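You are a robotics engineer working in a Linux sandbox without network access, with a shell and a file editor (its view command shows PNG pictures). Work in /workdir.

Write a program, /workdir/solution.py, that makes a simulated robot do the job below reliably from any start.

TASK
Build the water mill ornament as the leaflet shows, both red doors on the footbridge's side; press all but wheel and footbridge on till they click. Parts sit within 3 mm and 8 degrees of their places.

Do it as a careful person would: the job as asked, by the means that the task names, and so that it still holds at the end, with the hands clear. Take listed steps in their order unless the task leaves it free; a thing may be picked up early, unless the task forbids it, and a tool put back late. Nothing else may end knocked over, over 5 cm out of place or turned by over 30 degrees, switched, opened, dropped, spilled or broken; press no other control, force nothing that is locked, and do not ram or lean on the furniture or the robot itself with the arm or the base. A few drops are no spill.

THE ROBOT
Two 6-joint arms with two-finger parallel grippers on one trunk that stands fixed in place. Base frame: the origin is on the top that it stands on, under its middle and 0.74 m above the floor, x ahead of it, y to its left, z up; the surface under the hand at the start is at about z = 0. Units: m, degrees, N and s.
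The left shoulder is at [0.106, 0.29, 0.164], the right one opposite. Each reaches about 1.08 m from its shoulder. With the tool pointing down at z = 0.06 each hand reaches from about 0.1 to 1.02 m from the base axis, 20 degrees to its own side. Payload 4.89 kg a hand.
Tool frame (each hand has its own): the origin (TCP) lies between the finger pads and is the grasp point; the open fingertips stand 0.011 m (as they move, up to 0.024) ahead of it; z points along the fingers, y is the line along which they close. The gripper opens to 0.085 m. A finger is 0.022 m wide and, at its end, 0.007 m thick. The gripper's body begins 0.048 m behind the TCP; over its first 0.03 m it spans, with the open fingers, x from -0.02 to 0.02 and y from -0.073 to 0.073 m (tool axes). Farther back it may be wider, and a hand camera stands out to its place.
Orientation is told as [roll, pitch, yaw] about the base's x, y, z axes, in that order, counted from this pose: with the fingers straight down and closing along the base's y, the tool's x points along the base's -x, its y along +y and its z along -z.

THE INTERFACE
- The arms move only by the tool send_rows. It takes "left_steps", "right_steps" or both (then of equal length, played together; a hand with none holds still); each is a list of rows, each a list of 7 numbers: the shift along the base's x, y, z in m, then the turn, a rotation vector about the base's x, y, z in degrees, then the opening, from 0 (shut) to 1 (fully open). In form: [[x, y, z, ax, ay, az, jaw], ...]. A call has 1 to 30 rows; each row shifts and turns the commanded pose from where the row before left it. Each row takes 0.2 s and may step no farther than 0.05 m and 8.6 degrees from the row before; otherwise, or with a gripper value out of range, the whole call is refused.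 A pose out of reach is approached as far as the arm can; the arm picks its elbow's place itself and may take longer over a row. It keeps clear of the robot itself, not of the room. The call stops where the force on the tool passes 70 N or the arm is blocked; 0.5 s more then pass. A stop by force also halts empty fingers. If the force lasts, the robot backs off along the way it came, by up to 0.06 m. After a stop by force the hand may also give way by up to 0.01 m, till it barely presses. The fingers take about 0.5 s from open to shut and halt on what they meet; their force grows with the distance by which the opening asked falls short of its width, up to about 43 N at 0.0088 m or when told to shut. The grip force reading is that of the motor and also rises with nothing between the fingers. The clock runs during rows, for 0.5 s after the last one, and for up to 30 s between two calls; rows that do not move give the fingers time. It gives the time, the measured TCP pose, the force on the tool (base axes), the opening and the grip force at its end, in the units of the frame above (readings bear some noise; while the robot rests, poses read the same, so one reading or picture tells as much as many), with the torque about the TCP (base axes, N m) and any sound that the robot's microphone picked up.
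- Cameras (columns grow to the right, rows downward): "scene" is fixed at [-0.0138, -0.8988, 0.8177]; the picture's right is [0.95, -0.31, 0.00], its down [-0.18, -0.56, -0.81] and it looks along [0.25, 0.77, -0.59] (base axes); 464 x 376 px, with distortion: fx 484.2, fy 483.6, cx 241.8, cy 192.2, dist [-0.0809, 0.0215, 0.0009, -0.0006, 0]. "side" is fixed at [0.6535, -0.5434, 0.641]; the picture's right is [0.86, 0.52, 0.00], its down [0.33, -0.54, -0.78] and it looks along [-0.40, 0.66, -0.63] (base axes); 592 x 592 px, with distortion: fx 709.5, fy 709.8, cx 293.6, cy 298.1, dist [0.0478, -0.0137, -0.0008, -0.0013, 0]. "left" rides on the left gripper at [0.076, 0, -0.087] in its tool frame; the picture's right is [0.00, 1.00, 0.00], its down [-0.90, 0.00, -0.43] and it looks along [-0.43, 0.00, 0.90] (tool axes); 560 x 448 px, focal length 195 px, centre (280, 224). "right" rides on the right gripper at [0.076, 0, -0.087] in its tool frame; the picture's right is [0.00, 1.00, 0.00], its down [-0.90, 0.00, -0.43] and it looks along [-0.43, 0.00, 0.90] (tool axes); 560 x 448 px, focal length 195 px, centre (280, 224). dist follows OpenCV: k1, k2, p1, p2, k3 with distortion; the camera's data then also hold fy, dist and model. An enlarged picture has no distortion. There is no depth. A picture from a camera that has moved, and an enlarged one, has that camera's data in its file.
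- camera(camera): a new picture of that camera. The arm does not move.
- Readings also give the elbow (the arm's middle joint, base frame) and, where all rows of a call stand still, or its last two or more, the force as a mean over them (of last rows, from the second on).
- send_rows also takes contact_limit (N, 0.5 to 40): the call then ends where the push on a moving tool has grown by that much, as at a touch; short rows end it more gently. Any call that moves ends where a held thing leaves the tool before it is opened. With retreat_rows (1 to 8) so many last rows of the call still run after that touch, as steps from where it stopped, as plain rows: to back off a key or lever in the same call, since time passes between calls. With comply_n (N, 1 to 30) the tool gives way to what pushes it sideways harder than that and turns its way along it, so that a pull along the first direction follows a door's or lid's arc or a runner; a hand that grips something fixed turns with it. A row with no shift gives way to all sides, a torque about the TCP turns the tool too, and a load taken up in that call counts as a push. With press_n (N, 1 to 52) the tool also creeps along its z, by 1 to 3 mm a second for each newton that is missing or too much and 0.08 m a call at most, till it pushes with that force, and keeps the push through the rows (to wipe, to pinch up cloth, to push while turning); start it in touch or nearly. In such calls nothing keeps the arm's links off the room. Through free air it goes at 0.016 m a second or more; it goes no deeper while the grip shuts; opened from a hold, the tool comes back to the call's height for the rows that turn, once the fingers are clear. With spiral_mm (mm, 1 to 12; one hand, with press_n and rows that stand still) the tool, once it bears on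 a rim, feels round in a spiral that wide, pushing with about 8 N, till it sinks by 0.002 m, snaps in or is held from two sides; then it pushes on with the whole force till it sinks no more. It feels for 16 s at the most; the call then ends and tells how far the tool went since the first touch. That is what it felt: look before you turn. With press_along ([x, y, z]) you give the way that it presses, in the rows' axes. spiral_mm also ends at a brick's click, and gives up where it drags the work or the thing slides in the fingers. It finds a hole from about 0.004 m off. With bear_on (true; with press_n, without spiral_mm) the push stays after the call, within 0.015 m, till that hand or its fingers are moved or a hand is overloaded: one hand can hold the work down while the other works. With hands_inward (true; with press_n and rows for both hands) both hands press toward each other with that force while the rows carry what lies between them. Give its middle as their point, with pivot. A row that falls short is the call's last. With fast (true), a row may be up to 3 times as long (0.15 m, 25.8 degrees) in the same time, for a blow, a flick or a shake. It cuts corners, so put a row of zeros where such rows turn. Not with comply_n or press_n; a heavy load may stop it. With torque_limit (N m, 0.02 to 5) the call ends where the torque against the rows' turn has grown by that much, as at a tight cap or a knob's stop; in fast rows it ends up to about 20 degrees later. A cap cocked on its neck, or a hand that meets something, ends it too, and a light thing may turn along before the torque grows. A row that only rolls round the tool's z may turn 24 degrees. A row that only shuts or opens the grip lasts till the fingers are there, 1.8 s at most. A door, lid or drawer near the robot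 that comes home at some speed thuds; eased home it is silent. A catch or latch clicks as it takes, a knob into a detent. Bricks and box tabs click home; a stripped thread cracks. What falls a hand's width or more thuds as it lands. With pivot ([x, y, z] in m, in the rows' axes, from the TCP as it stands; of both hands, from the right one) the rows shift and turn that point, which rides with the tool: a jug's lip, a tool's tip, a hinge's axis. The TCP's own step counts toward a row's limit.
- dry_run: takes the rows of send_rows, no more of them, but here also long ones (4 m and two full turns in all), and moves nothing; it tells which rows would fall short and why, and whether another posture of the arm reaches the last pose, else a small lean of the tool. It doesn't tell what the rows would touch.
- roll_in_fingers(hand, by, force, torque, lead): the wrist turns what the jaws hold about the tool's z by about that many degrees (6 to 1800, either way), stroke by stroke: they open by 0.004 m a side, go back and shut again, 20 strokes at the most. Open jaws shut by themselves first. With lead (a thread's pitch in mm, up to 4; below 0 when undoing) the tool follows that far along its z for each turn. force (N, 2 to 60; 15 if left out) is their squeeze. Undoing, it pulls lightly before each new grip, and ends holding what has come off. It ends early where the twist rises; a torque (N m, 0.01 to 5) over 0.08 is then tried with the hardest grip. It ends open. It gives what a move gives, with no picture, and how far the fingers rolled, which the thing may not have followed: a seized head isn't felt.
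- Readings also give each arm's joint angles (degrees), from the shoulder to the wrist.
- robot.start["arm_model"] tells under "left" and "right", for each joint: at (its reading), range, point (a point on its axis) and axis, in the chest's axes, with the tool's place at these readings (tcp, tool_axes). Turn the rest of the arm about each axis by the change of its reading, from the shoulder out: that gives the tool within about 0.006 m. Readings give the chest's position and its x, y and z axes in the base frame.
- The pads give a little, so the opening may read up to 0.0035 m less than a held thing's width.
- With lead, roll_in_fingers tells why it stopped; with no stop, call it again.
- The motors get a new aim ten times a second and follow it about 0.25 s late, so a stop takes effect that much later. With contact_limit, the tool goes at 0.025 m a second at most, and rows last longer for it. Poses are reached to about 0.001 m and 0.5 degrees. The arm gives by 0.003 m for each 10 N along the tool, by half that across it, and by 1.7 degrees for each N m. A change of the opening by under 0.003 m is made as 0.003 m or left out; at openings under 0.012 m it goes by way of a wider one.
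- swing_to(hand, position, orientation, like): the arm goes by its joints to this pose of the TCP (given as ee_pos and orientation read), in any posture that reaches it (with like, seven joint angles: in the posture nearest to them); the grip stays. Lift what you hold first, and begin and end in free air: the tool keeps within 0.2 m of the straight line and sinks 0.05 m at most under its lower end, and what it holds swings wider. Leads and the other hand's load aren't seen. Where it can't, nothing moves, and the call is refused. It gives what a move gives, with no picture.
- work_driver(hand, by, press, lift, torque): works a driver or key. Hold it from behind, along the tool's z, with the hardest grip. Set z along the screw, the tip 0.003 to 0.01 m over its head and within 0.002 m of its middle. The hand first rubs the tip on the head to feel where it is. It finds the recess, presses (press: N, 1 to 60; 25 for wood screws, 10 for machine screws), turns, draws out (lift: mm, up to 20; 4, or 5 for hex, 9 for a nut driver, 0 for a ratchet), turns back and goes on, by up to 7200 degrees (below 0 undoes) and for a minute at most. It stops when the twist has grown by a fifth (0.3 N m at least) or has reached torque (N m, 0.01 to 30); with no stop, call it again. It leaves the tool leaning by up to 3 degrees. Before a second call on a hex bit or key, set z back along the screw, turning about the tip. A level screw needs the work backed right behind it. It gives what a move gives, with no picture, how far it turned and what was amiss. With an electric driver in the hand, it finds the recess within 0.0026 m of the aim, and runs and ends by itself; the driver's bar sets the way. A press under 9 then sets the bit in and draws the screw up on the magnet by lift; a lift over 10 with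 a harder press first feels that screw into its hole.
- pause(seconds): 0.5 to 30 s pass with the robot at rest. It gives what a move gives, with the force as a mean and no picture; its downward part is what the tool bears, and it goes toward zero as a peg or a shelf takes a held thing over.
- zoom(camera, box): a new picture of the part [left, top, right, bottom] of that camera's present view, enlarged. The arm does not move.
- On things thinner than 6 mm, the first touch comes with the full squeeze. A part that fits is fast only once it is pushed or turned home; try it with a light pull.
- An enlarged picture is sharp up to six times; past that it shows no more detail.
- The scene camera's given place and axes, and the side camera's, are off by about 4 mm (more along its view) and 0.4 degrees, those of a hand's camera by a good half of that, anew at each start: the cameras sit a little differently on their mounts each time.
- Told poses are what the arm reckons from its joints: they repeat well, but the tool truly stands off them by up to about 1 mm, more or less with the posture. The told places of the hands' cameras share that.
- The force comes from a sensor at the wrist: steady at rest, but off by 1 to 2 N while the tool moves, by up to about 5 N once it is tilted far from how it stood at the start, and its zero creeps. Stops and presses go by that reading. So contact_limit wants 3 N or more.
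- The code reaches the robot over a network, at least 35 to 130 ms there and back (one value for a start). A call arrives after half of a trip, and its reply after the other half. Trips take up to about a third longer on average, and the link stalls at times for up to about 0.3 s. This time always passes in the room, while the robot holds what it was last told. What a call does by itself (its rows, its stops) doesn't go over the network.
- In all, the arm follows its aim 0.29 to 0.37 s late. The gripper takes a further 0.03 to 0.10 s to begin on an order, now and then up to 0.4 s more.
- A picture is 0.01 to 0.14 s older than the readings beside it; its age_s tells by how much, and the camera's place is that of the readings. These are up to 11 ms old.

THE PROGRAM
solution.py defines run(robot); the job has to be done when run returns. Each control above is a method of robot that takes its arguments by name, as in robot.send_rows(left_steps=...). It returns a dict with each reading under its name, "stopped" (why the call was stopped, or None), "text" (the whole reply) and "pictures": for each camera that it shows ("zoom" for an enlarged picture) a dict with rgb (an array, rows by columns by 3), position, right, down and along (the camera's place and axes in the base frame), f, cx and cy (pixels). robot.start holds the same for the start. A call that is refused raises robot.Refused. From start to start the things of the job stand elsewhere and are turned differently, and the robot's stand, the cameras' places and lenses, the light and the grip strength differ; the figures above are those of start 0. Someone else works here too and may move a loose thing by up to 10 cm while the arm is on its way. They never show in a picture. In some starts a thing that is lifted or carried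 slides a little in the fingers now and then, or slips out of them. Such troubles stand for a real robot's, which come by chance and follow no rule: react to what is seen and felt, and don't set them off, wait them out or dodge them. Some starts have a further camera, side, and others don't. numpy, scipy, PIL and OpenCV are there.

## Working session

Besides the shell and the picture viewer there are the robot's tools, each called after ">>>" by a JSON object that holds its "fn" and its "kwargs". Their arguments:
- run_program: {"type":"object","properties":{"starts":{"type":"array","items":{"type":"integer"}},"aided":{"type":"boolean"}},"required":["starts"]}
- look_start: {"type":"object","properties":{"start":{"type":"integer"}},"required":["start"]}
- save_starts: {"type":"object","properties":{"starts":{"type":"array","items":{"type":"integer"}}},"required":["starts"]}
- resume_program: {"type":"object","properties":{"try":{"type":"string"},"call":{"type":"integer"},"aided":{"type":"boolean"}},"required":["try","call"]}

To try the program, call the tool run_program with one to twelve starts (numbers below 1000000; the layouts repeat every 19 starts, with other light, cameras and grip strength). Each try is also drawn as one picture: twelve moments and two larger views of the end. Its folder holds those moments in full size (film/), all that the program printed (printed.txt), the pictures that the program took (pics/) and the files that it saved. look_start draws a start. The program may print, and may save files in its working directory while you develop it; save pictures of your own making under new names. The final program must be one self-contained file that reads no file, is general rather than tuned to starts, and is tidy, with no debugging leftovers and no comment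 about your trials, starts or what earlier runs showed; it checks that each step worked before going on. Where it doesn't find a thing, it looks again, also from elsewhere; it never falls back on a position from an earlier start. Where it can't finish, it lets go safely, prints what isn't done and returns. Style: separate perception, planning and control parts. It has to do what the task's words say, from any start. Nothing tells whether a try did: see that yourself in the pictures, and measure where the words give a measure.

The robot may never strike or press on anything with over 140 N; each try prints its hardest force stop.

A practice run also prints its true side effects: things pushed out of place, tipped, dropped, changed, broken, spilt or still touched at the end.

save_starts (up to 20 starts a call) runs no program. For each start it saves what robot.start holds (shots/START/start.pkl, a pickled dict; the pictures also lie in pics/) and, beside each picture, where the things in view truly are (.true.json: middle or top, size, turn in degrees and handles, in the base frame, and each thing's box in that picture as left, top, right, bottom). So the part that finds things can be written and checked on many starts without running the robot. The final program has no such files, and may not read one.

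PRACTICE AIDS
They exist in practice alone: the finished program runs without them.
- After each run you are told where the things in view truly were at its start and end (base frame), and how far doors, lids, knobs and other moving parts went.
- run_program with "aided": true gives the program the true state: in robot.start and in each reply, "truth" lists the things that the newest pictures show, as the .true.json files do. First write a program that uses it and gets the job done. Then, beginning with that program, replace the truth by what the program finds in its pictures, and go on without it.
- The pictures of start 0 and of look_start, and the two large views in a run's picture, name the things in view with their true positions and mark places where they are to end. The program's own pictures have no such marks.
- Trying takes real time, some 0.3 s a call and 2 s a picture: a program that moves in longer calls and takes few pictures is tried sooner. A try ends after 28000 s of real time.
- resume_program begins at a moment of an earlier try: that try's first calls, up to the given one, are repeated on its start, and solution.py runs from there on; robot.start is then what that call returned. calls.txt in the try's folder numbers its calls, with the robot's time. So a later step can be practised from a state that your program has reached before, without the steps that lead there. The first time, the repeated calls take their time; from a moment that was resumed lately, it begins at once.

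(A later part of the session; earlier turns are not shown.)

View /workdir/view/a.png

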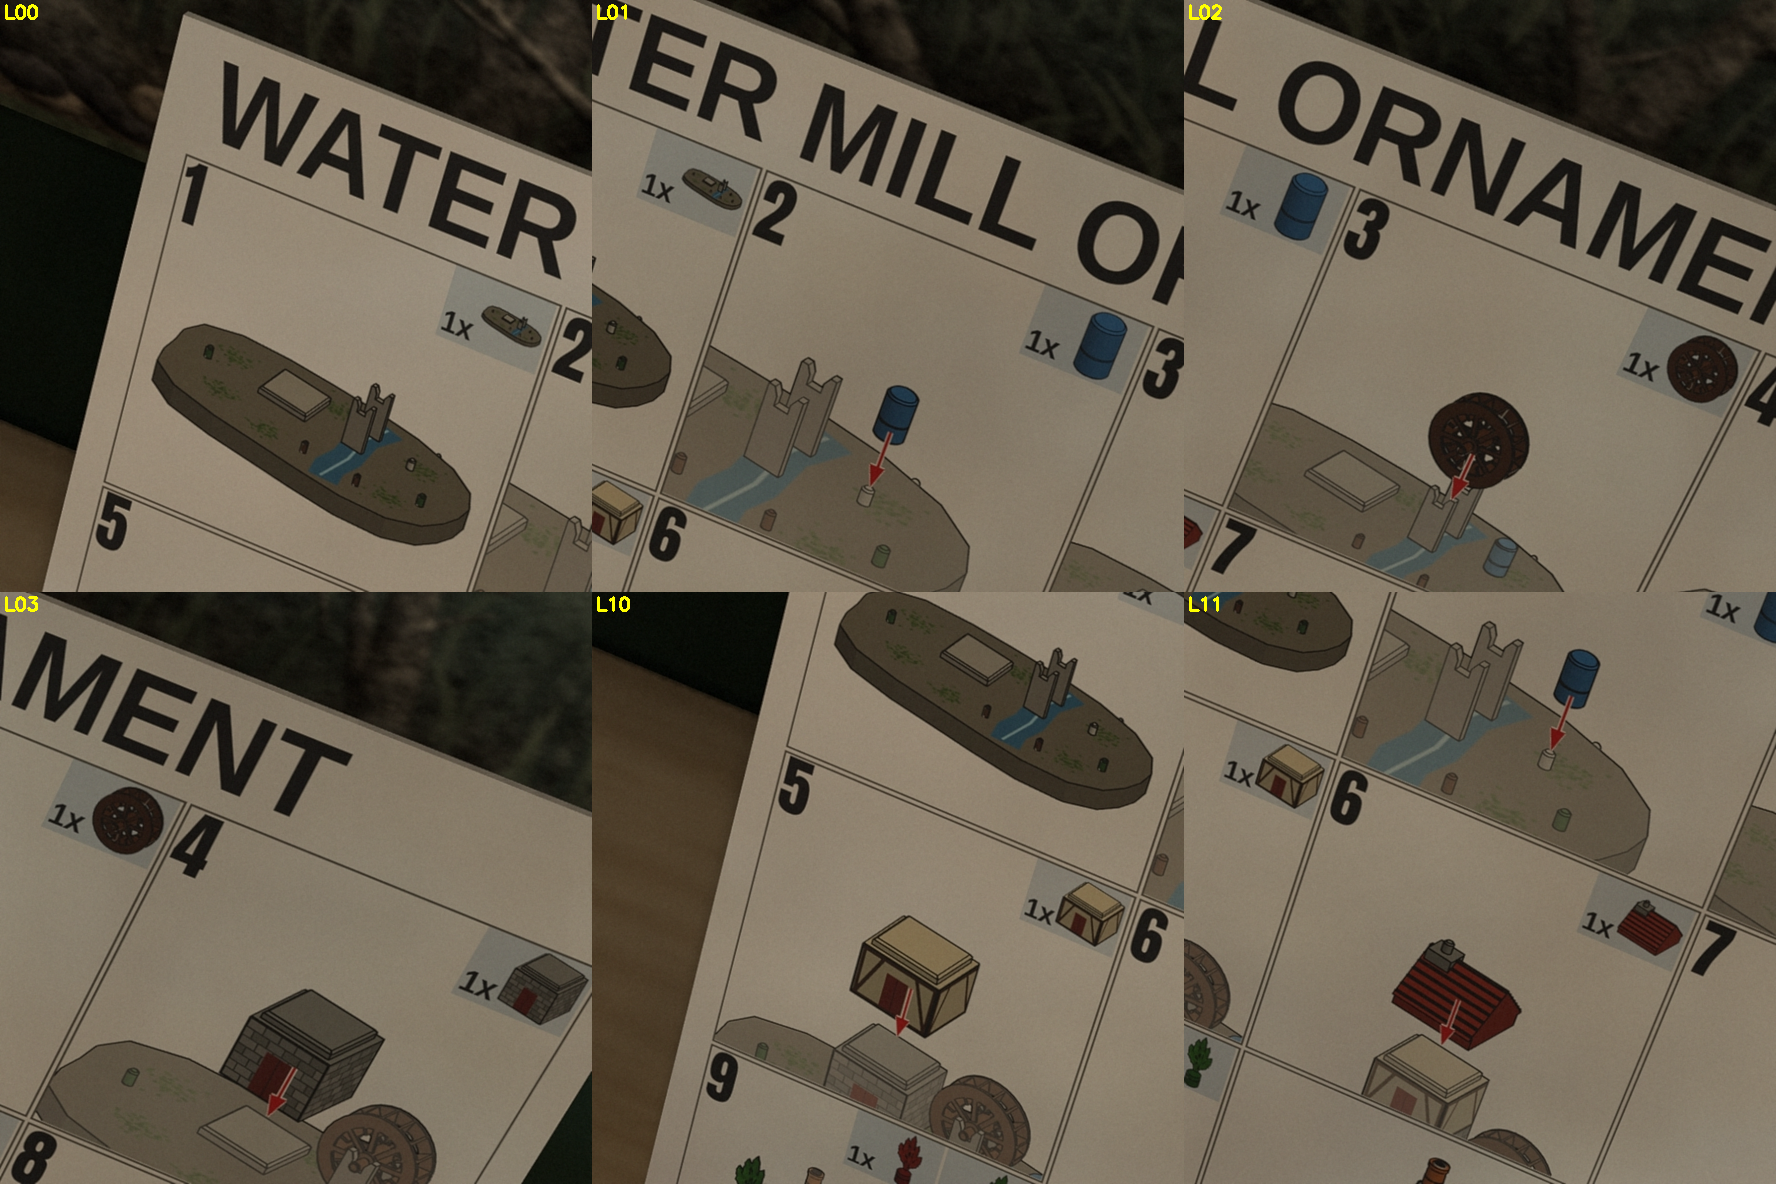

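View /workdir/view/b.png

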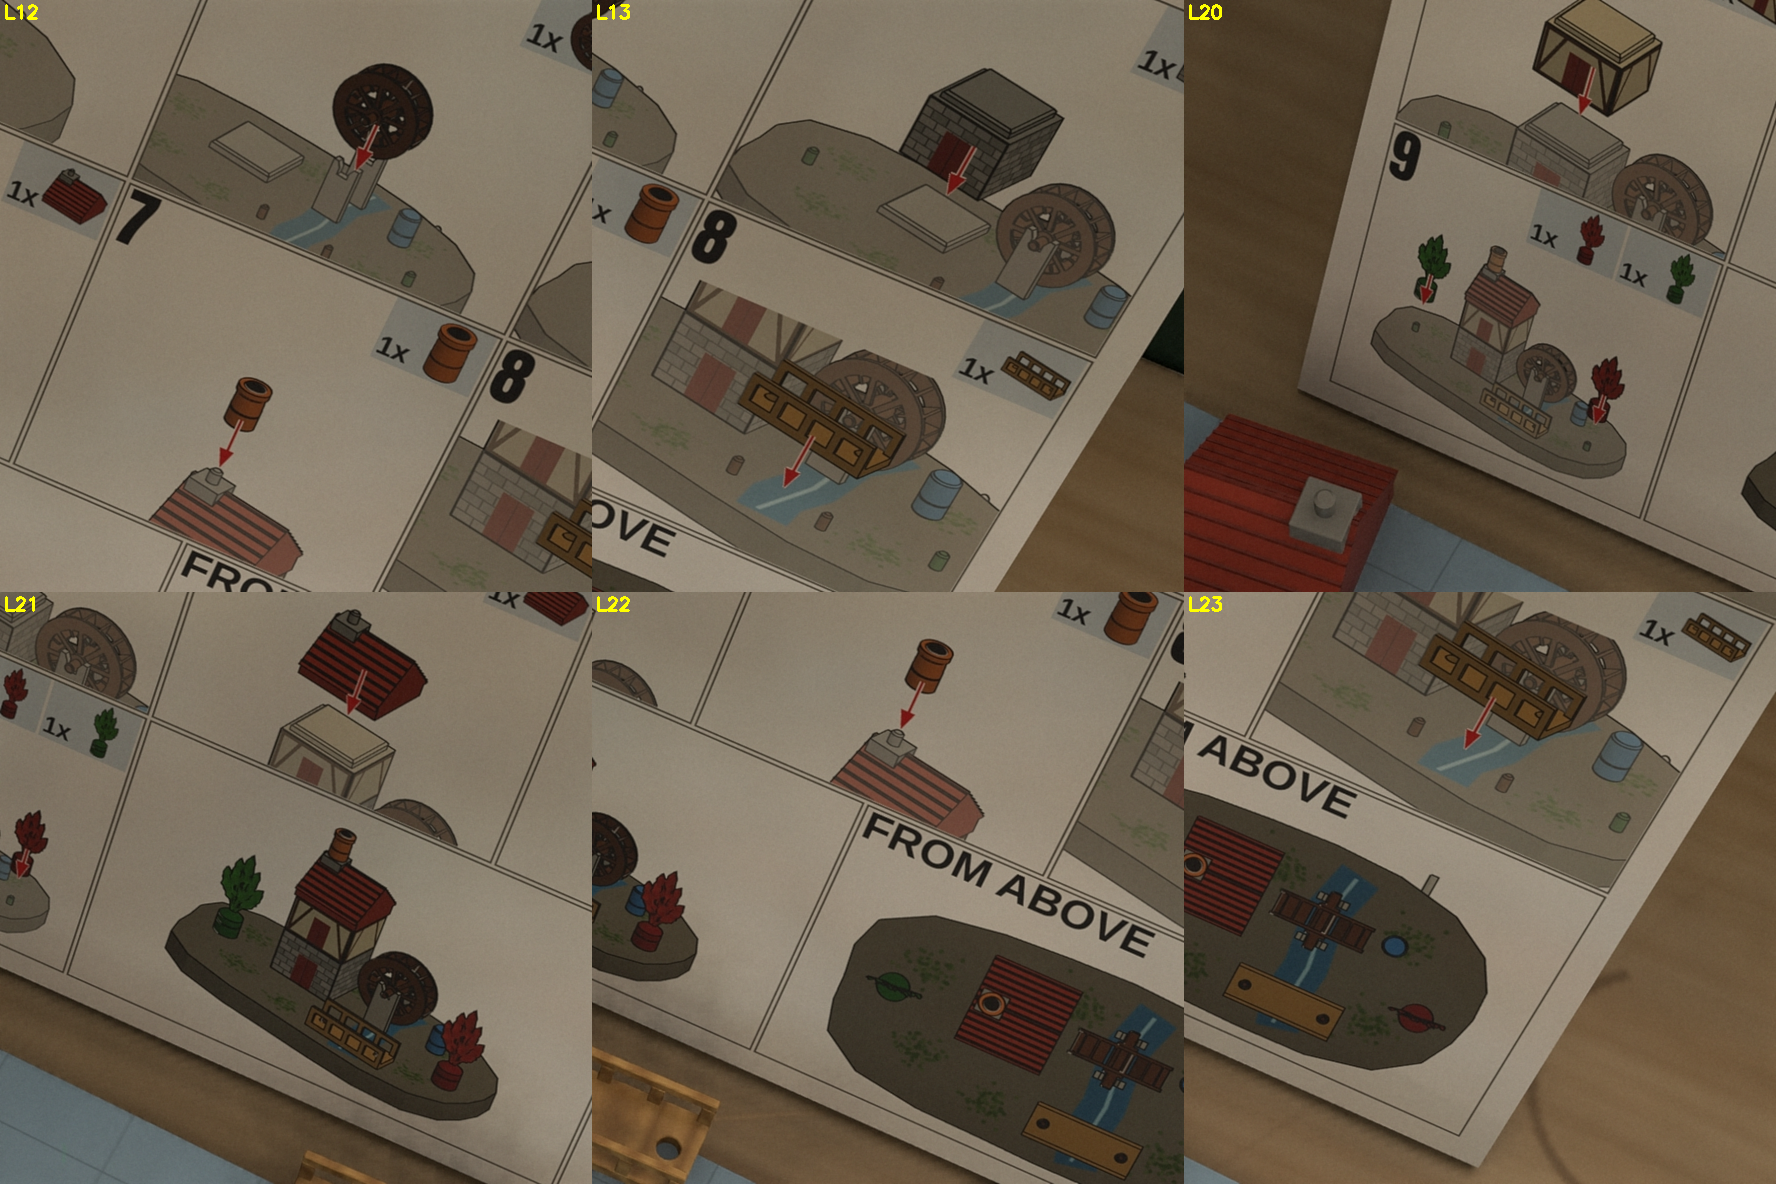

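View /workdir/view/c.png

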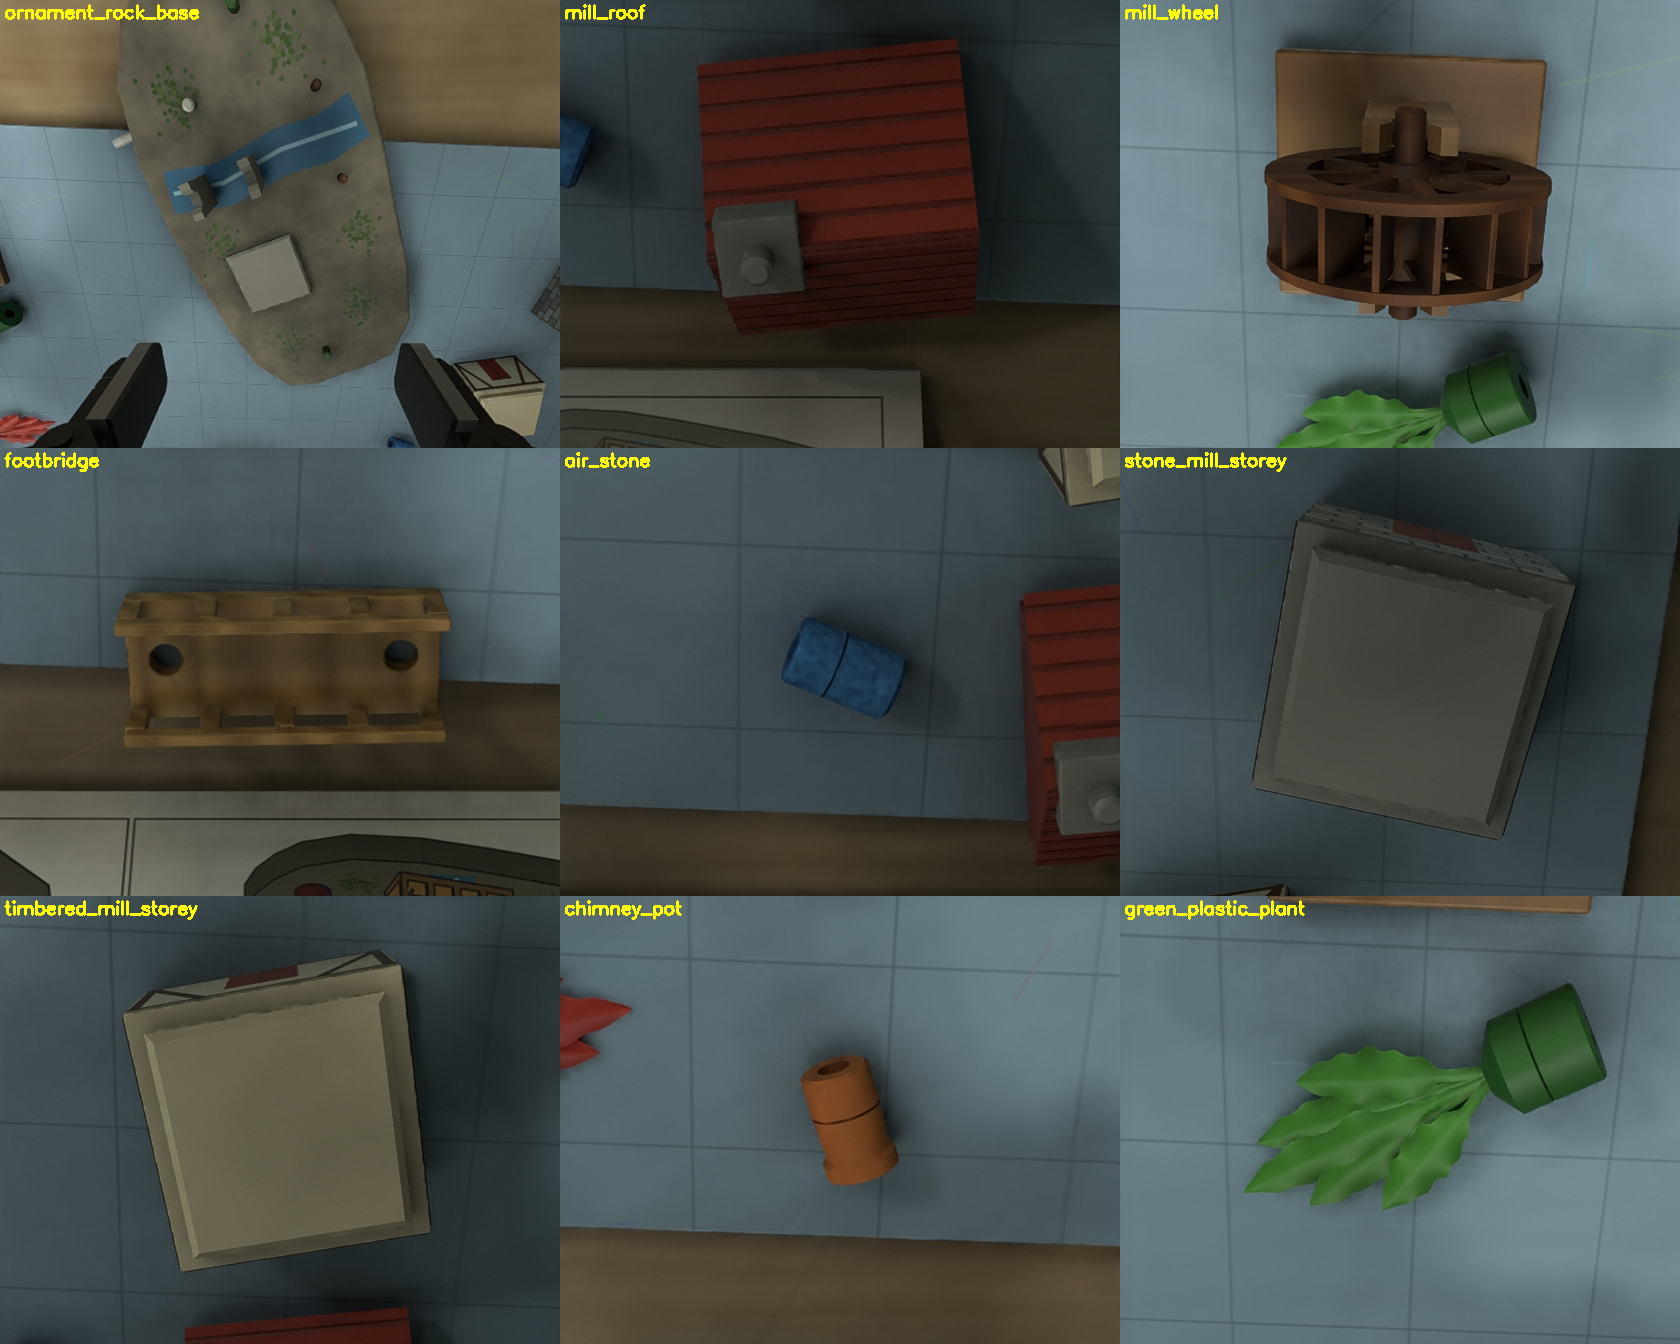

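View /workdir/runs/003_start4/film.png

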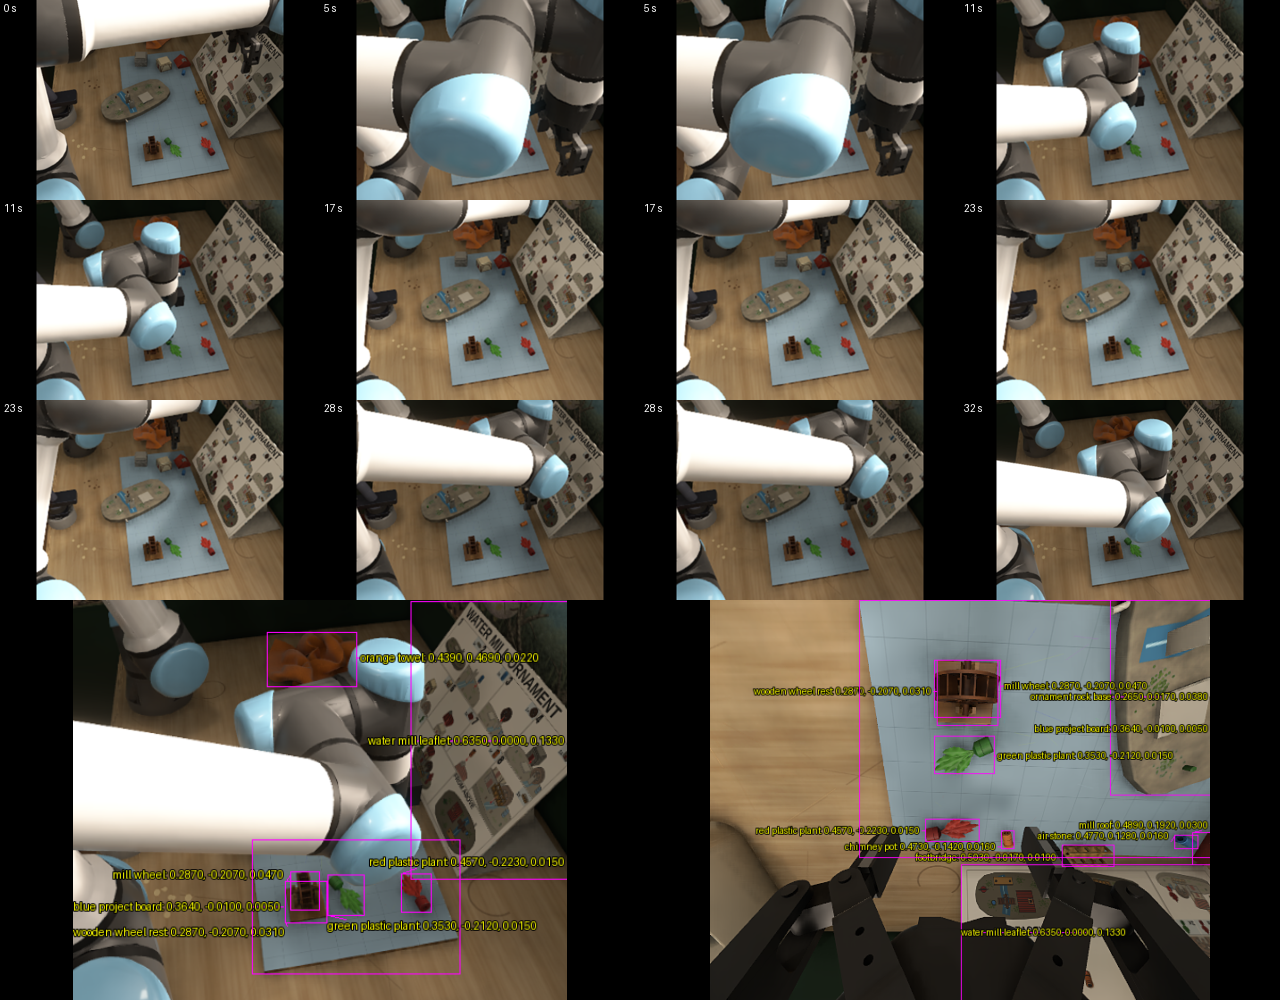

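View /workdir/view/side_6.png

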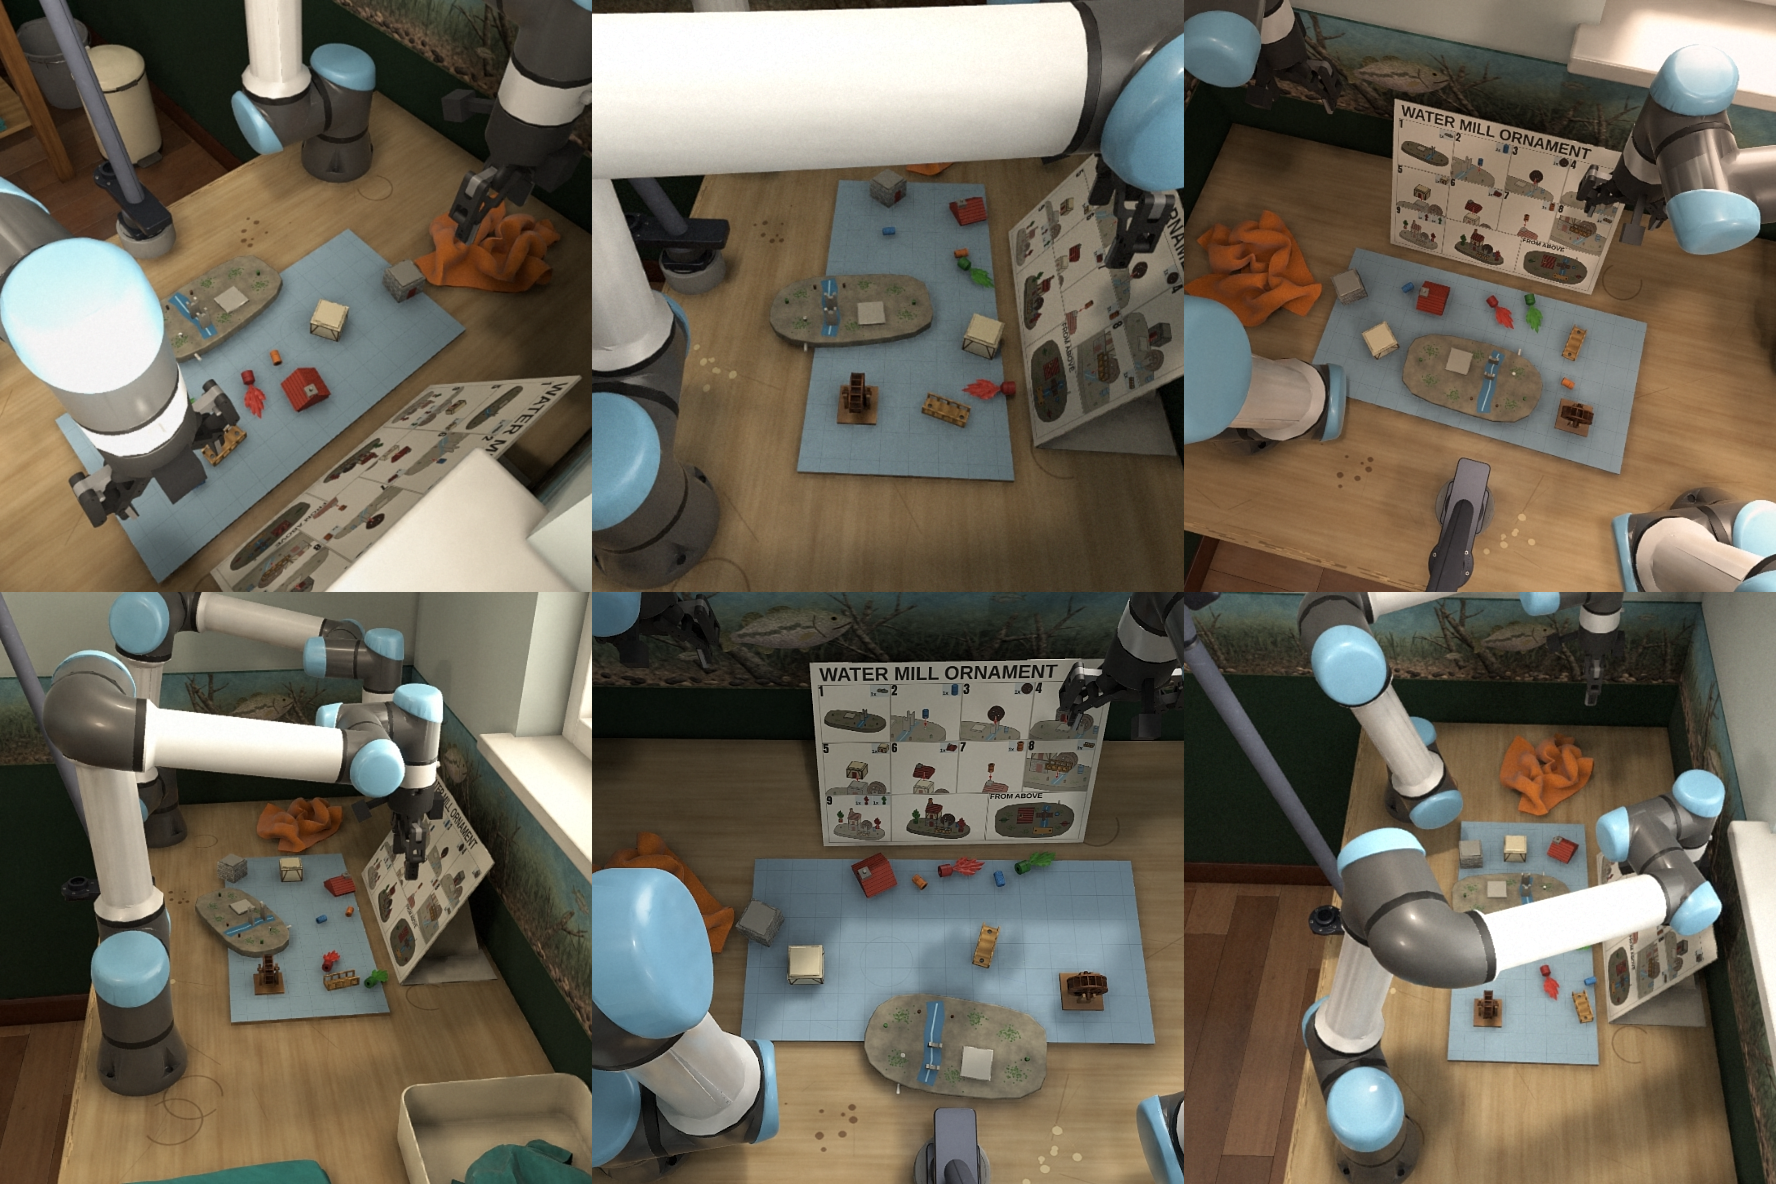

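View /workdir/view/side_12.png

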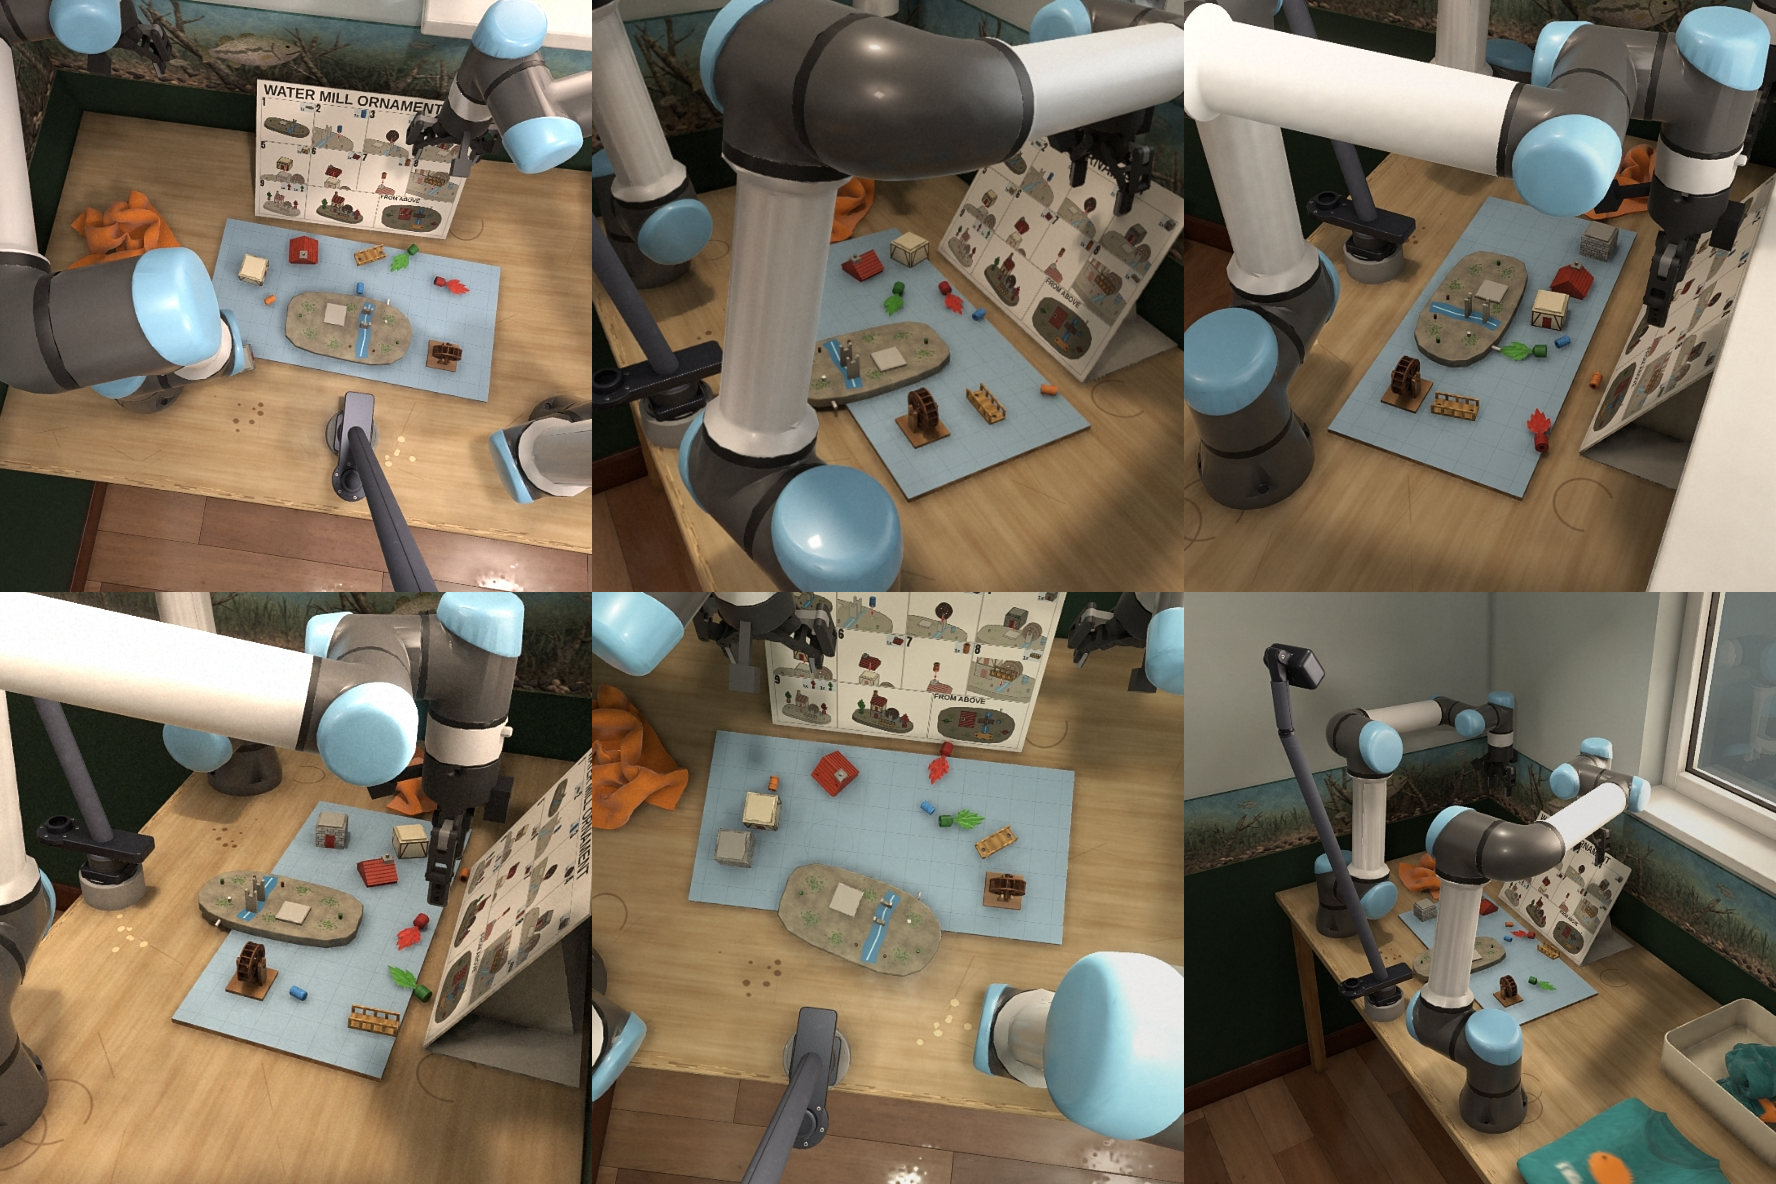

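```bash
cd /workdir; cat > dev/kin.py <<'E'
import numpy as np
from scipy.spatial.transform import Rotation as Rot
EZ=np.array([0.,0.,1.])
ARM_BASE=np.array([0.06,-0.42,0.164]); UPPER,FORE,SIDEWAYS,WRIST,TOOL=0.425,0.392,0.134,0.100,0.242
def ik(hand,p,R):
    m=np.array([1.,-1.,1.]) if hand=='left' else np.ones(3)
    t=R[:,2]*m; tx=R[:,0]*m; w3=p*m-TOOL*t-ARM_BASE
    r=np.hypot(w3[0],w3[1])
    q1=np.arctan2(w3[1],w3[0])-np.arcsin(SIDEWAYS/r)
    f=np.array([np.cos(q1),np.sin(q1),0]); n=np.array([-f[1],f[0],0])
    q6=np.arccos(t@n); phi=np.arctan2(-t@f,-t[2]); w=np.cos(phi)*f-np.sin(phi)*EZ
    w2=w3-WRIST*w; a,h=w2@f,w2[2]
    c=(a*a+h*h-UPPER**2-FORE**2)/(2*UPPER*FORE)
    if abs(c)>1: return None
    q4=np.arccos(c); q2=np.arctan2(a,h)-np.arctan2(FORE*np.sin(q4),UPPER+FORE*c)
    q7=np.arctan2(np.cross(-w,tx)@t,-w@tx)
    s=-1 if hand=='left' else 1
    return np.degrees([s*q1,q2,0,q4,q2+q4-phi,q6,s*q7])
if __name__=='__main__':
    R0=np.diag([-1.,1.,-1.]); f=lambda o: Rot.from_euler('xyz',o,degrees=True).as_matrix()@R0
    print(ik('right',np.array([0.4394, 0.0003, 0.2995]),f([-0.3,-25.2,-0.1])).round(1),[41.3, 1.9, 0.0, 103.4, 124.4, 106.6, 38.7])
    print(ik('left',np.array([0.4494, 0.3996, 0.3601]),f([0,0,0])).round(1),[-17.1, -17.0, 0.0, 102.4, 85.4, 90.0, -17.1])
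E
python3 dev/kin.py; python3 - <<'E'
import pickle
for i in range(0,19,3):
    s=pickle.load(open(f'/workdir/shots/{i}/start.pkl','rb'))
    print(i,s['chest position'],s['arm_model']['right']['point'][0],s['arm_model']['left']['point'][0],[ (c,round(p['f'],1),p['rgb'].shape) for c,p in s['pictures'].items()], s['pictures']['scene']['position'])
    import numpy as np
    from scipy.spatial.transform import Rotation as Rot
    for h in ('left','right'):
        R=Rot.from_euler('xyz',s[h+'_orientation'],degrees=True).as_matrix()@np.diag([-1.,1,-1]); p=s['pictures'][h]
        print('    ',h,(R.T@(p['position']-s[h+'_ee_pos'])).round(4),(R.T@p['along']).round(4),(R.T@p['right']).round(4))
E
```

```text
[ 41.4   1.8   0.  103.4 124.5 106.6  38.7] [41.3, 1.9, 0.0, 103.4, 124.4, 106.6, 38.7]
[ 17.1 -17.    0.  102.4  85.4  90.   17.1] [-17.1, -17.0, 0.0, 102.4, 85.4, 90.0, -17.1]
0 [0.0001, 0.0, 0.1639] [0.06, -0.42, 0.0] [0.06, 0.42, 0.0] [('scene', 484.2, (376, 464, 3)), ('right', 194.7, (448, 560, 3)), ('left', 194.7, (448, 560, 3)), ('side', 709.5, (592, 592, 3))] [-0.0138 -0.8988  0.8177]
     left [ 0.0762 -0.0002 -0.0867] [-4.290e-01  6.000e-04  9.033e-01] [ 9.e-04  1.e+00 -2.e-04]
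     right [ 0.0761 -0.0009 -0.0891] [-4.298e-01  8.000e-04  9.030e-01] [ 1.e-03  1.e+00 -4.e-04]
3 [-0.0001, -0.0, 0.1639] [0.06, -0.42, 0.0] [0.06, 0.42, 0.0] [('scene', 480.3, (376, 464, 3)), ('right', 194.7, (448, 560, 3)), ('left', 194.7, (448, 560, 3)), ('side', 713.3, (592, 592, 3))] [ 0.6013 -0.7502  0.6255]
     left [ 0.0761 -0.0002 -0.0865] [-4.310e-01 -4.000e-04  9.023e-01] [4.e-04 1.e+00 7.e-04]
     right [ 0.0761  0.0003 -0.0887] [-4.306e-01 -7.000e-04  9.025e-01] [-6.e-04  1.e+00  4.e-04]
6 [-0.0001, -0.0002, 0.164] [0.06, -0.42, 0.0] [0.06, 0.42, 0.0] [('scene', 360.7, (376, 464, 3)), ('right', 194.7, (448, 560, 3)), ('left', 194.7, (448, 560, 3)), ('side', 576.9, (592, 592, 3))] [0.1036 0.0256 1.0207]
     left [ 0.076   0.0005 -0.0867] [-4.303e-01 -3.000e-04  9.026e-01] [0.0022 1.     0.0014]
     right [ 0.0768  0.0005 -0.0893] [-4.313e-01 -3.000e-04  9.022e-01] [0.0031 1.     0.0018]
9 [-0.0, 0.0001, 0.1642] [0.06, -0.42, 0.0] [0.06, 0.42, 0.0] [('scene', 402.4, (376, 464, 3)), ('right', 194.7, (448, 560, 3)), ('left', 194.7, (448, 560, 3)), ('side', 791.0, (592, 592, 3))] [-0.0492 -0.7094  0.6   ]
     left [ 0.0757  0.0004 -0.0866] [-4.320e-01  7.000e-04  9.018e-01] [2.e-03 1.e+00 1.e-04]
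     right [ 0.0759  0.0006 -0.0892] [-0.4313  0.0011  0.9022] [ 2.4e-03  1.0e+00 -2.0e-04]
12 [-0.0001, -0.0001, 0.1642] [0.06, -0.42, 0.0] [0.06, 0.42, 0.0] [('scene', 442.8, (376, 464, 3)), ('right', 194.7, (448, 560, 3)), ('left', 194.7, (448, 560, 3)), ('side', 539.3, (592, 592, 3))] [ 0.1416 -0.4431  0.9492]
     left [ 0.0756 -0.0002 -0.0865] [-0.4308 -0.0011  0.9025] [2.0e-04 1.0e+00 1.3e-03]
     right [ 0.0753 -0.0006 -0.0891] [-0.4312 -0.0018  0.9023] [-4.0e-04  1.0e+00  1.8e-03]
15 [0.0001, 0.0001, 0.1641] [0.06, -0.42, 0.0] [0.06, 0.42, 0.0] [('scene', 417.6, (376, 464, 3)), ('right', 194.7, (448, 560, 3)), ('left', 194.7, (448, 560, 3)), ('side', 791.0, (592, 592, 3))] [-0.0131 -0.5661  0.6064]
     left [ 0.076  -0.0002 -0.0866] [-0.4291  0.001   0.9033] [-4.0e-04  1.0e+00 -1.3e-03]
     right [ 0.0761 -0.0008 -0.0893] [-0.4305  0.001   0.9026] [-8.0e-04  1.0e+00 -1.5e-03]
18 [-0.0, 0.0001, 0.164] [0.06, -0.42, 0.0] [0.06, 0.42, 0.0] [('scene', 484.2, (376, 464, 3)), ('right', 194.7, (448, 560, 3)), ('left', 194.7, (448, 560, 3)), ('side', 791.0, (592, 592, 3))] [ 0.3147 -0.6929  1.1895]
     left [ 0.0755  0.0006 -0.0867] [-4.323e-01 -5.000e-04  9.018e-01] [0.001 1.    0.001]
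     right [ 0.0764  0.0003 -0.0889] [-0.431   0.0012  0.9023] [ 2.e-03  1.e+00 -3.e-04]
```

```bash
cd /workdir; sed -i "s/s=-1 if hand=='left' else 1/s=1/" dev/kin.py; python3 - <<'E'
s=open('/workdir/dev/kin.py').read().split("if __name__")[0]
s+='''
import json,cv2
R0=np.diag([-1.,1.,-1.])
def rpy2R(o): return Rot.from_euler('xyz',o,degrees=True).as_matrix()@R0
def Rz(a): return Rot.from_euler('z',a,degrees=True).as_matrix()
def toolR(yaw,pitch=0): return Rz(yaw)@Rot.from_euler('y',pitch,degrees=True).as_matrix()@R0
def split(R):
    t=R[:,2]; ax=np.cross(-EZ,t); s=np.linalg.norm(ax)
    sw=ax/max(s,1e-9)*np.arctan2(s,-t[2]); Y=Rot.from_rotvec(-sw).as_matrix()@R@R0
    return sw,np.degrees(np.arctan2(Y[1,0],Y[0,0]))
def path(h,p0,Ra,p1,Rb,step=0.04,ang=7.5):
    s0,y0=split(Ra); s1,y1=split(Rb); d=(y1-y0+180)%360-180
    for dy in (d,d-360*np.sign(d)):
        n=int(max(1,np.ceil(np.linalg.norm(p1-p0)/step),np.ceil(np.hypot(dy,1.2*np.degrees(np.linalg.norm(s1-s0)))/ang)))
        out=[(p0+(p1-p0)*k/n,Rot.from_rotvec(s0+(s1-s0)*k/n).as_matrix()@Rz(y0+dy*k/n)@R0) for k in range(n+1)]
        q=[ik(h,*o) for o in out]
        if any(x is None for x in q): continue
        q=np.array(q)
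        if np.abs(np.diff(q[:,6])).max()<90 and abs(q[1:,6]).max()<174: return out
    return None
CAMP=np.array([0.076,0,-0.088]); CAMR=np.array([[0,1,0],[-0.9026,0,-0.4305],[-0.4305,0,0.9026]])
class Bot:
    def __init__(s,robot):
        s.r=robot; s.last=robot.start; s.jaw={'left':1.,'right':1.}
    def pose(s,h): return np.array(s.last[h+'_ee_pos']),rpy2R(s.last[h+'_orientation'])
    def move(s,h,p=None,R=None,jaw=None,step=0.04,settle=1,**kw):
        p0,Ra=s.pose(h)
        if R is None: R=Ra
        if p is None: p=p0
        if jaw is not None: s.jaw[h]=jaw
        P=path(h,p0,Ra,np.array(p,float),R,step)
        if P is None: print('no path',h,p); return None
        rows=[[float(x) for x in list(b[0]-a[0])+list(Rot.from_matrix(b[1]@a[1].T).as_rotvec(degrees=True))+[s.jaw[h]]] for a,b in zip(P,P[1:])]+[[0,0,0,0,0,0,s.jaw[h]]]*settle
        for k in range(0,len(rows),30):
            s.last=s.r.send_rows(**{h+'_steps':rows[k:k+30]},**kw)
            if s.last['stopped']: print('STOP',s.last['stopped']); break
        return s.last
    def save(s,name,rep,cam):
        p=rep['pictures'][cam]
        cv2.imwrite(name+'.png',p['rgb'][:,:,::-1])
        d={k:(np.array(v).tolist()) for k,v in p.items() if k!='rgb'}
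        for k in ('left_ee_pos','right_ee_pos','left_orientation','right_orientation','left_opening','right_opening'): d[k]=s.last[k]
        json.dump(d,open(name+'.json','w'))
    def snap(s,h,name): s.save(name,s.r.camera(camera=h),h)
    def zoom_at(s,h,X,size,name,own=None):
        p,R=s.pose(h); d=CAMR@(R.T@(np.array(X)-p)-CAMP); u=d[:2]/d[2]*194.7+[280,224]
        w=min(max(size/d[2]*194.7,74.7),440)
        u=np.clip(u,[w*.625,w/2],[560-w*.625,448-w/2])
        s.save(name,s.r.zoom(camera=h,box=[float(x) for x in (u[0]-w*.625,u[1]-w/2,u[0]+w*.625,u[1]+w/2)]),'zoom')
    def aim(s,h,X,yaw,pitch,dist,off=-8):
        R=toolR(yaw,pitch); a=np.radians(off); ray=R@(CAMR[2]*np.cos(a)+CAMR[1]*np.sin(a))
        return s.move(h,np.array(X)-ray*dist-R@CAMP,R,settle=2)
    def truth(s):
        return {t['name']:t for t in s.r.camera(camera='scene')['truth']}
'''
open('/workdir/dev/lib1.py','w').write(s)
E
cat dev/lib1.py > solution.py; cat >> solution.py <<'E'
def run(robot):
    b=Bot(robot); h='right'
    T={t['name']:t for t in robot.start['truth']}
    b.move('left',[0.40,0.50,0.36])
    c=np.array(T['ornament rock base']['centre']); c[2]=0.03
    b.move(h,[0.33,0.0,0.3])
    k=0
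    for yaw,pitch,dist in [(0,0,.26),(0,25,.26),(60,0,.26),(120,0,.26),(180,0,.26),(180,-20,.28),(90,-25,.28),(0,-25,.28),(-60,0,.26),(-120,0,.26),(-90,-25,.28)]:
        if b.aim(h,c,yaw,pitch,dist) is None: continue
        print(k,b.last['right_ee_pos'],b.last['right_orientation'])
        b.snap(h,f'b{k:02d}_w')
        for j,dy in enumerate((0.085,0,-0.075)):
            b.zoom_at(h,c+[0,dy,0.005],0.11,f'b{k:02d}_{j}')
        k+=1
    b.move(h,[0.33,-0.1,0.25],toolR(0))
    for n,nm in [('mill wheel','wh'),('footbridge','br'),('green plastic plant','gp'),('mill roof','ro'),('air stone','as'),('timbered mill storey','ti'),('stone mill storey','st')]:
        c=np.array(T[n]['centre'])
        for k,(yaw,pitch) in enumerate([(0,-20),(0,20),(70,-20),(-70,-20)]):
            if b.aim(h,c,yaw,pitch,0.25 if pitch<0 else 0.24,off=5 if pitch<0 else -15) is None: continue
            b.zoom_at(h,c,0.085,f'{nm}{k}')
            if k==0: b.snap(h,f'{nm}_w')
E
python3 - <<'E'
import sys; sys.path.insert(0,'/workdir/dev')
from lib1 import *
for c in ([.492,.094,.016],[.304,.051,.03]):
  for yaw,pitch,dist,off in [(0,-20,.25,5),(0,20,.24,-15),(70,-20,.25,5),(180,-20,.28,-8),(90,-25,.28,-8),(0,0,.26,-8)]:
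    R=toolR(yaw,pitch); a=np.radians(off); ray=R@(CAMR[2]*np.cos(a)+CAMR[1]*np.sin(a)); p=np.array(c)-ray*dist-R@CAMP
    print(p.round(3),ik('right',p,R).round())
E
```

```text
[0.401 0.094 0.118] [ 50.  21.   0. 107. 141. 105.  48.]
[0.573 0.094 0.144] [31. 44.  0. 56. 83. 80. 29.]
[0.461 0.008 0.118] [ 28.  14.   0. 117. 146.  77. -40.]
[0.561 0.094 0.181] [  31.   41.    0.   55.   79.   80. -150.]
[0.492 0.011 0.175] [ 23.  13.   0. 109. 131.  67. -65.]
[0.49  0.094 0.176] [ 39.  26.   0.  83. 109.  90.  39.]
[0.213 0.051 0.132] [ 65.   7.   0. 121. 137. 108.  64.]
[0.385 0.051 0.158] [37. 21.  0. 92. 96. 78. 35.]
[ 0.273 -0.035  0.132] [ 37.  -8.   0. 139. 147.  79. -31.]
[0.373 0.051 0.195] [  37.   18.    0.   90.   91.   78. -144.]
[ 0.304 -0.032  0.189] [ 29. -12.   0. 131. 132.  68. -59.]
[0.302 0.051 0.19 ] [ 48.   7.   0. 106. 113.  90.  48.]
```

```bash
cd /workdir; sed -i 's/            if b.aim(h,c,yaw,pitch,0.25 if/            if pitch>0 and c[0]>0.44: pitch=0\n            if b.aim(h,c,yaw,pitch,0.25 if/' solution.py; tail -8 solution.py
```

```text
    b.move(h,[0.33,-0.1,0.25],toolR(0))
    for n,nm in [('mill wheel','wh'),('footbridge','br'),('green plastic plant','gp'),('mill roof','ro'),('air stone','as'),('timbered mill storey','ti'),('stone mill storey','st')]:
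        c=np.array(T[n]['centre'])
        for k,(yaw,pitch) in enumerate([(0,-20),(0,20),(70,-20),(-70,-20)]):
            if pitch>0 and c[0]>0.44: pitch=0
            if b.aim(h,c,yaw,pitch,0.25 if pitch<0 else 0.24,off=5 if pitch<0 else -15) is None: continue
            b.zoom_at(h,c,0.085,f'{nm}{k}')
            if k==0: b.snap(h,f'{nm}_w')
```

>>> {"fn": "run_program", "kwargs": {"starts": [2], "aided": true}}

```text
start 2: the program ran to its end; ended at 130 s after 117 calls; force stops 0; side effects: none; picture: runs/004_start2/film.png
truly, at the start (base frame, m): ornament rock base middle [0.304, 0.051, 0.038], turned -90.0 degrees; mill wheel middle [0.284, -0.148, 0.047], turned -90.0 degrees; footbridge middle [0.384, -0.153, 0.019], turned -90.0 degrees; air stone middle [0.492, 0.094, 0.016], turned -145.0 degrees; stone mill storey middle [0.353, 0.281, 0.032], turned -174.0 degrees; timbered mill storey middle [0.436, 0.254, 0.029], turned -46.0 degrees; mill roof middle [0.434, 0.168, 0.03], turned -90.0 degrees; chimney pot middle [0.342, -0.143, 0.016], turned 102.0 degrees; green plastic plant middle [0.472, -0.032, 0.015], turned 37.0 degrees; red plastic plant middle [0.448, -0.078, 0.015], turned -2.0 degrees; orange towel middle [0.439, 0.519, 0.022], its own corners [[0.529, 0.53, 0.003], [0.446, 0.619, 0.003], [0.355, 0.63, 0.022], [0.358, 0.391, 0.005]], 30% lying open; water mill leaflet middle [0.645, 0.056, 0.133], turned -90.0 degrees; wooden wheel rest middle [0.284, -0.148, 0.031], turned -90.0 degrees; blue project board middle [0.354, 0.052, 0.005], turned -90.0 degrees
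truly, at the end (base frame, m): ornament rock base middle [0.304, 0.051, 0.038], turned -90.0 degrees; mill wheel middle [0.284, -0.148, 0.047], turned -90.0 degrees; footbridge middle [0.384, -0.153, 0.019], turned -90.0 degrees; air stone middle [0.492, 0.094, 0.016], turned -145.0 degrees; stone mill storey middle [0.353, 0.281, 0.032], turned -174.0 degrees; timbered mill storey middle [0.436, 0.254, 0.029], turned -46.0 degrees; mill roof middle [0.434, 0.168, 0.03], turned -90.0 degrees; chimney pot middle [0.342, -0.143, 0.016], turned 102.0 degrees; green plastic plant middle [0.472, -0.032, 0.015], turned 37.0 degrees; red plastic plant middle [0.448, -0.078, 0.015], turned -2.0 degrees; blue project board middle [0.354, 0.052, 0.005], turned -90.0 degrees; orange towel middle [0.439, 0.519, 0.022], its own corners [[0.529, 0.53, 0.003], [0.446, 0.619, 0.003], [0.355, 0.63, 0.022], [0.358, 0.391, 0.005]], 30% lying open; water mill leaflet middle [0.645, 0.056, 0.133], turned -90.0 degrees; wooden wheel rest middle [0.284, -0.148, 0.031], turned -90.0 degrees
0 [0.3023, 0.0508, 0.1889] [0.0, 0.1, -0.1]
1 [0.3694, 0.0519, 0.1768] [0.3, 24.8, 0.0]
2 [0.3027, 0.0487, 0.1902] [-0.3, -0.1, 60.2]
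3 [0.3049, 0.0493, 0.1897] [-0.2, 0.2, 119.7]
4 [0.3061, 0.0514, 0.19] [0.3, -0.1, -179.9]
5 [0.3734, 0.0506, 0.1951] [-0.2, -20.2, -179.9]
6 [0.3034, -0.0309, 0.1896] [-0.2, -24.8, 90.2]
7 [0.22, 0.0505, 0.1887] [0.4, -25.0, -0.4]
8 [0.3035, 0.053, 0.189] [0.1, 0.1, -59.9]
9 [0.3045, 0.053, 0.1897] [-0.3, 0.0, -120.0]
10 [0.3037, 0.1343, 0.1898] [0.4, -25.1, -90.0]
no path right [0.40474251 0.33987924 0.13132464]
no path right [0.32174251 0.36687924 0.13432464]
```

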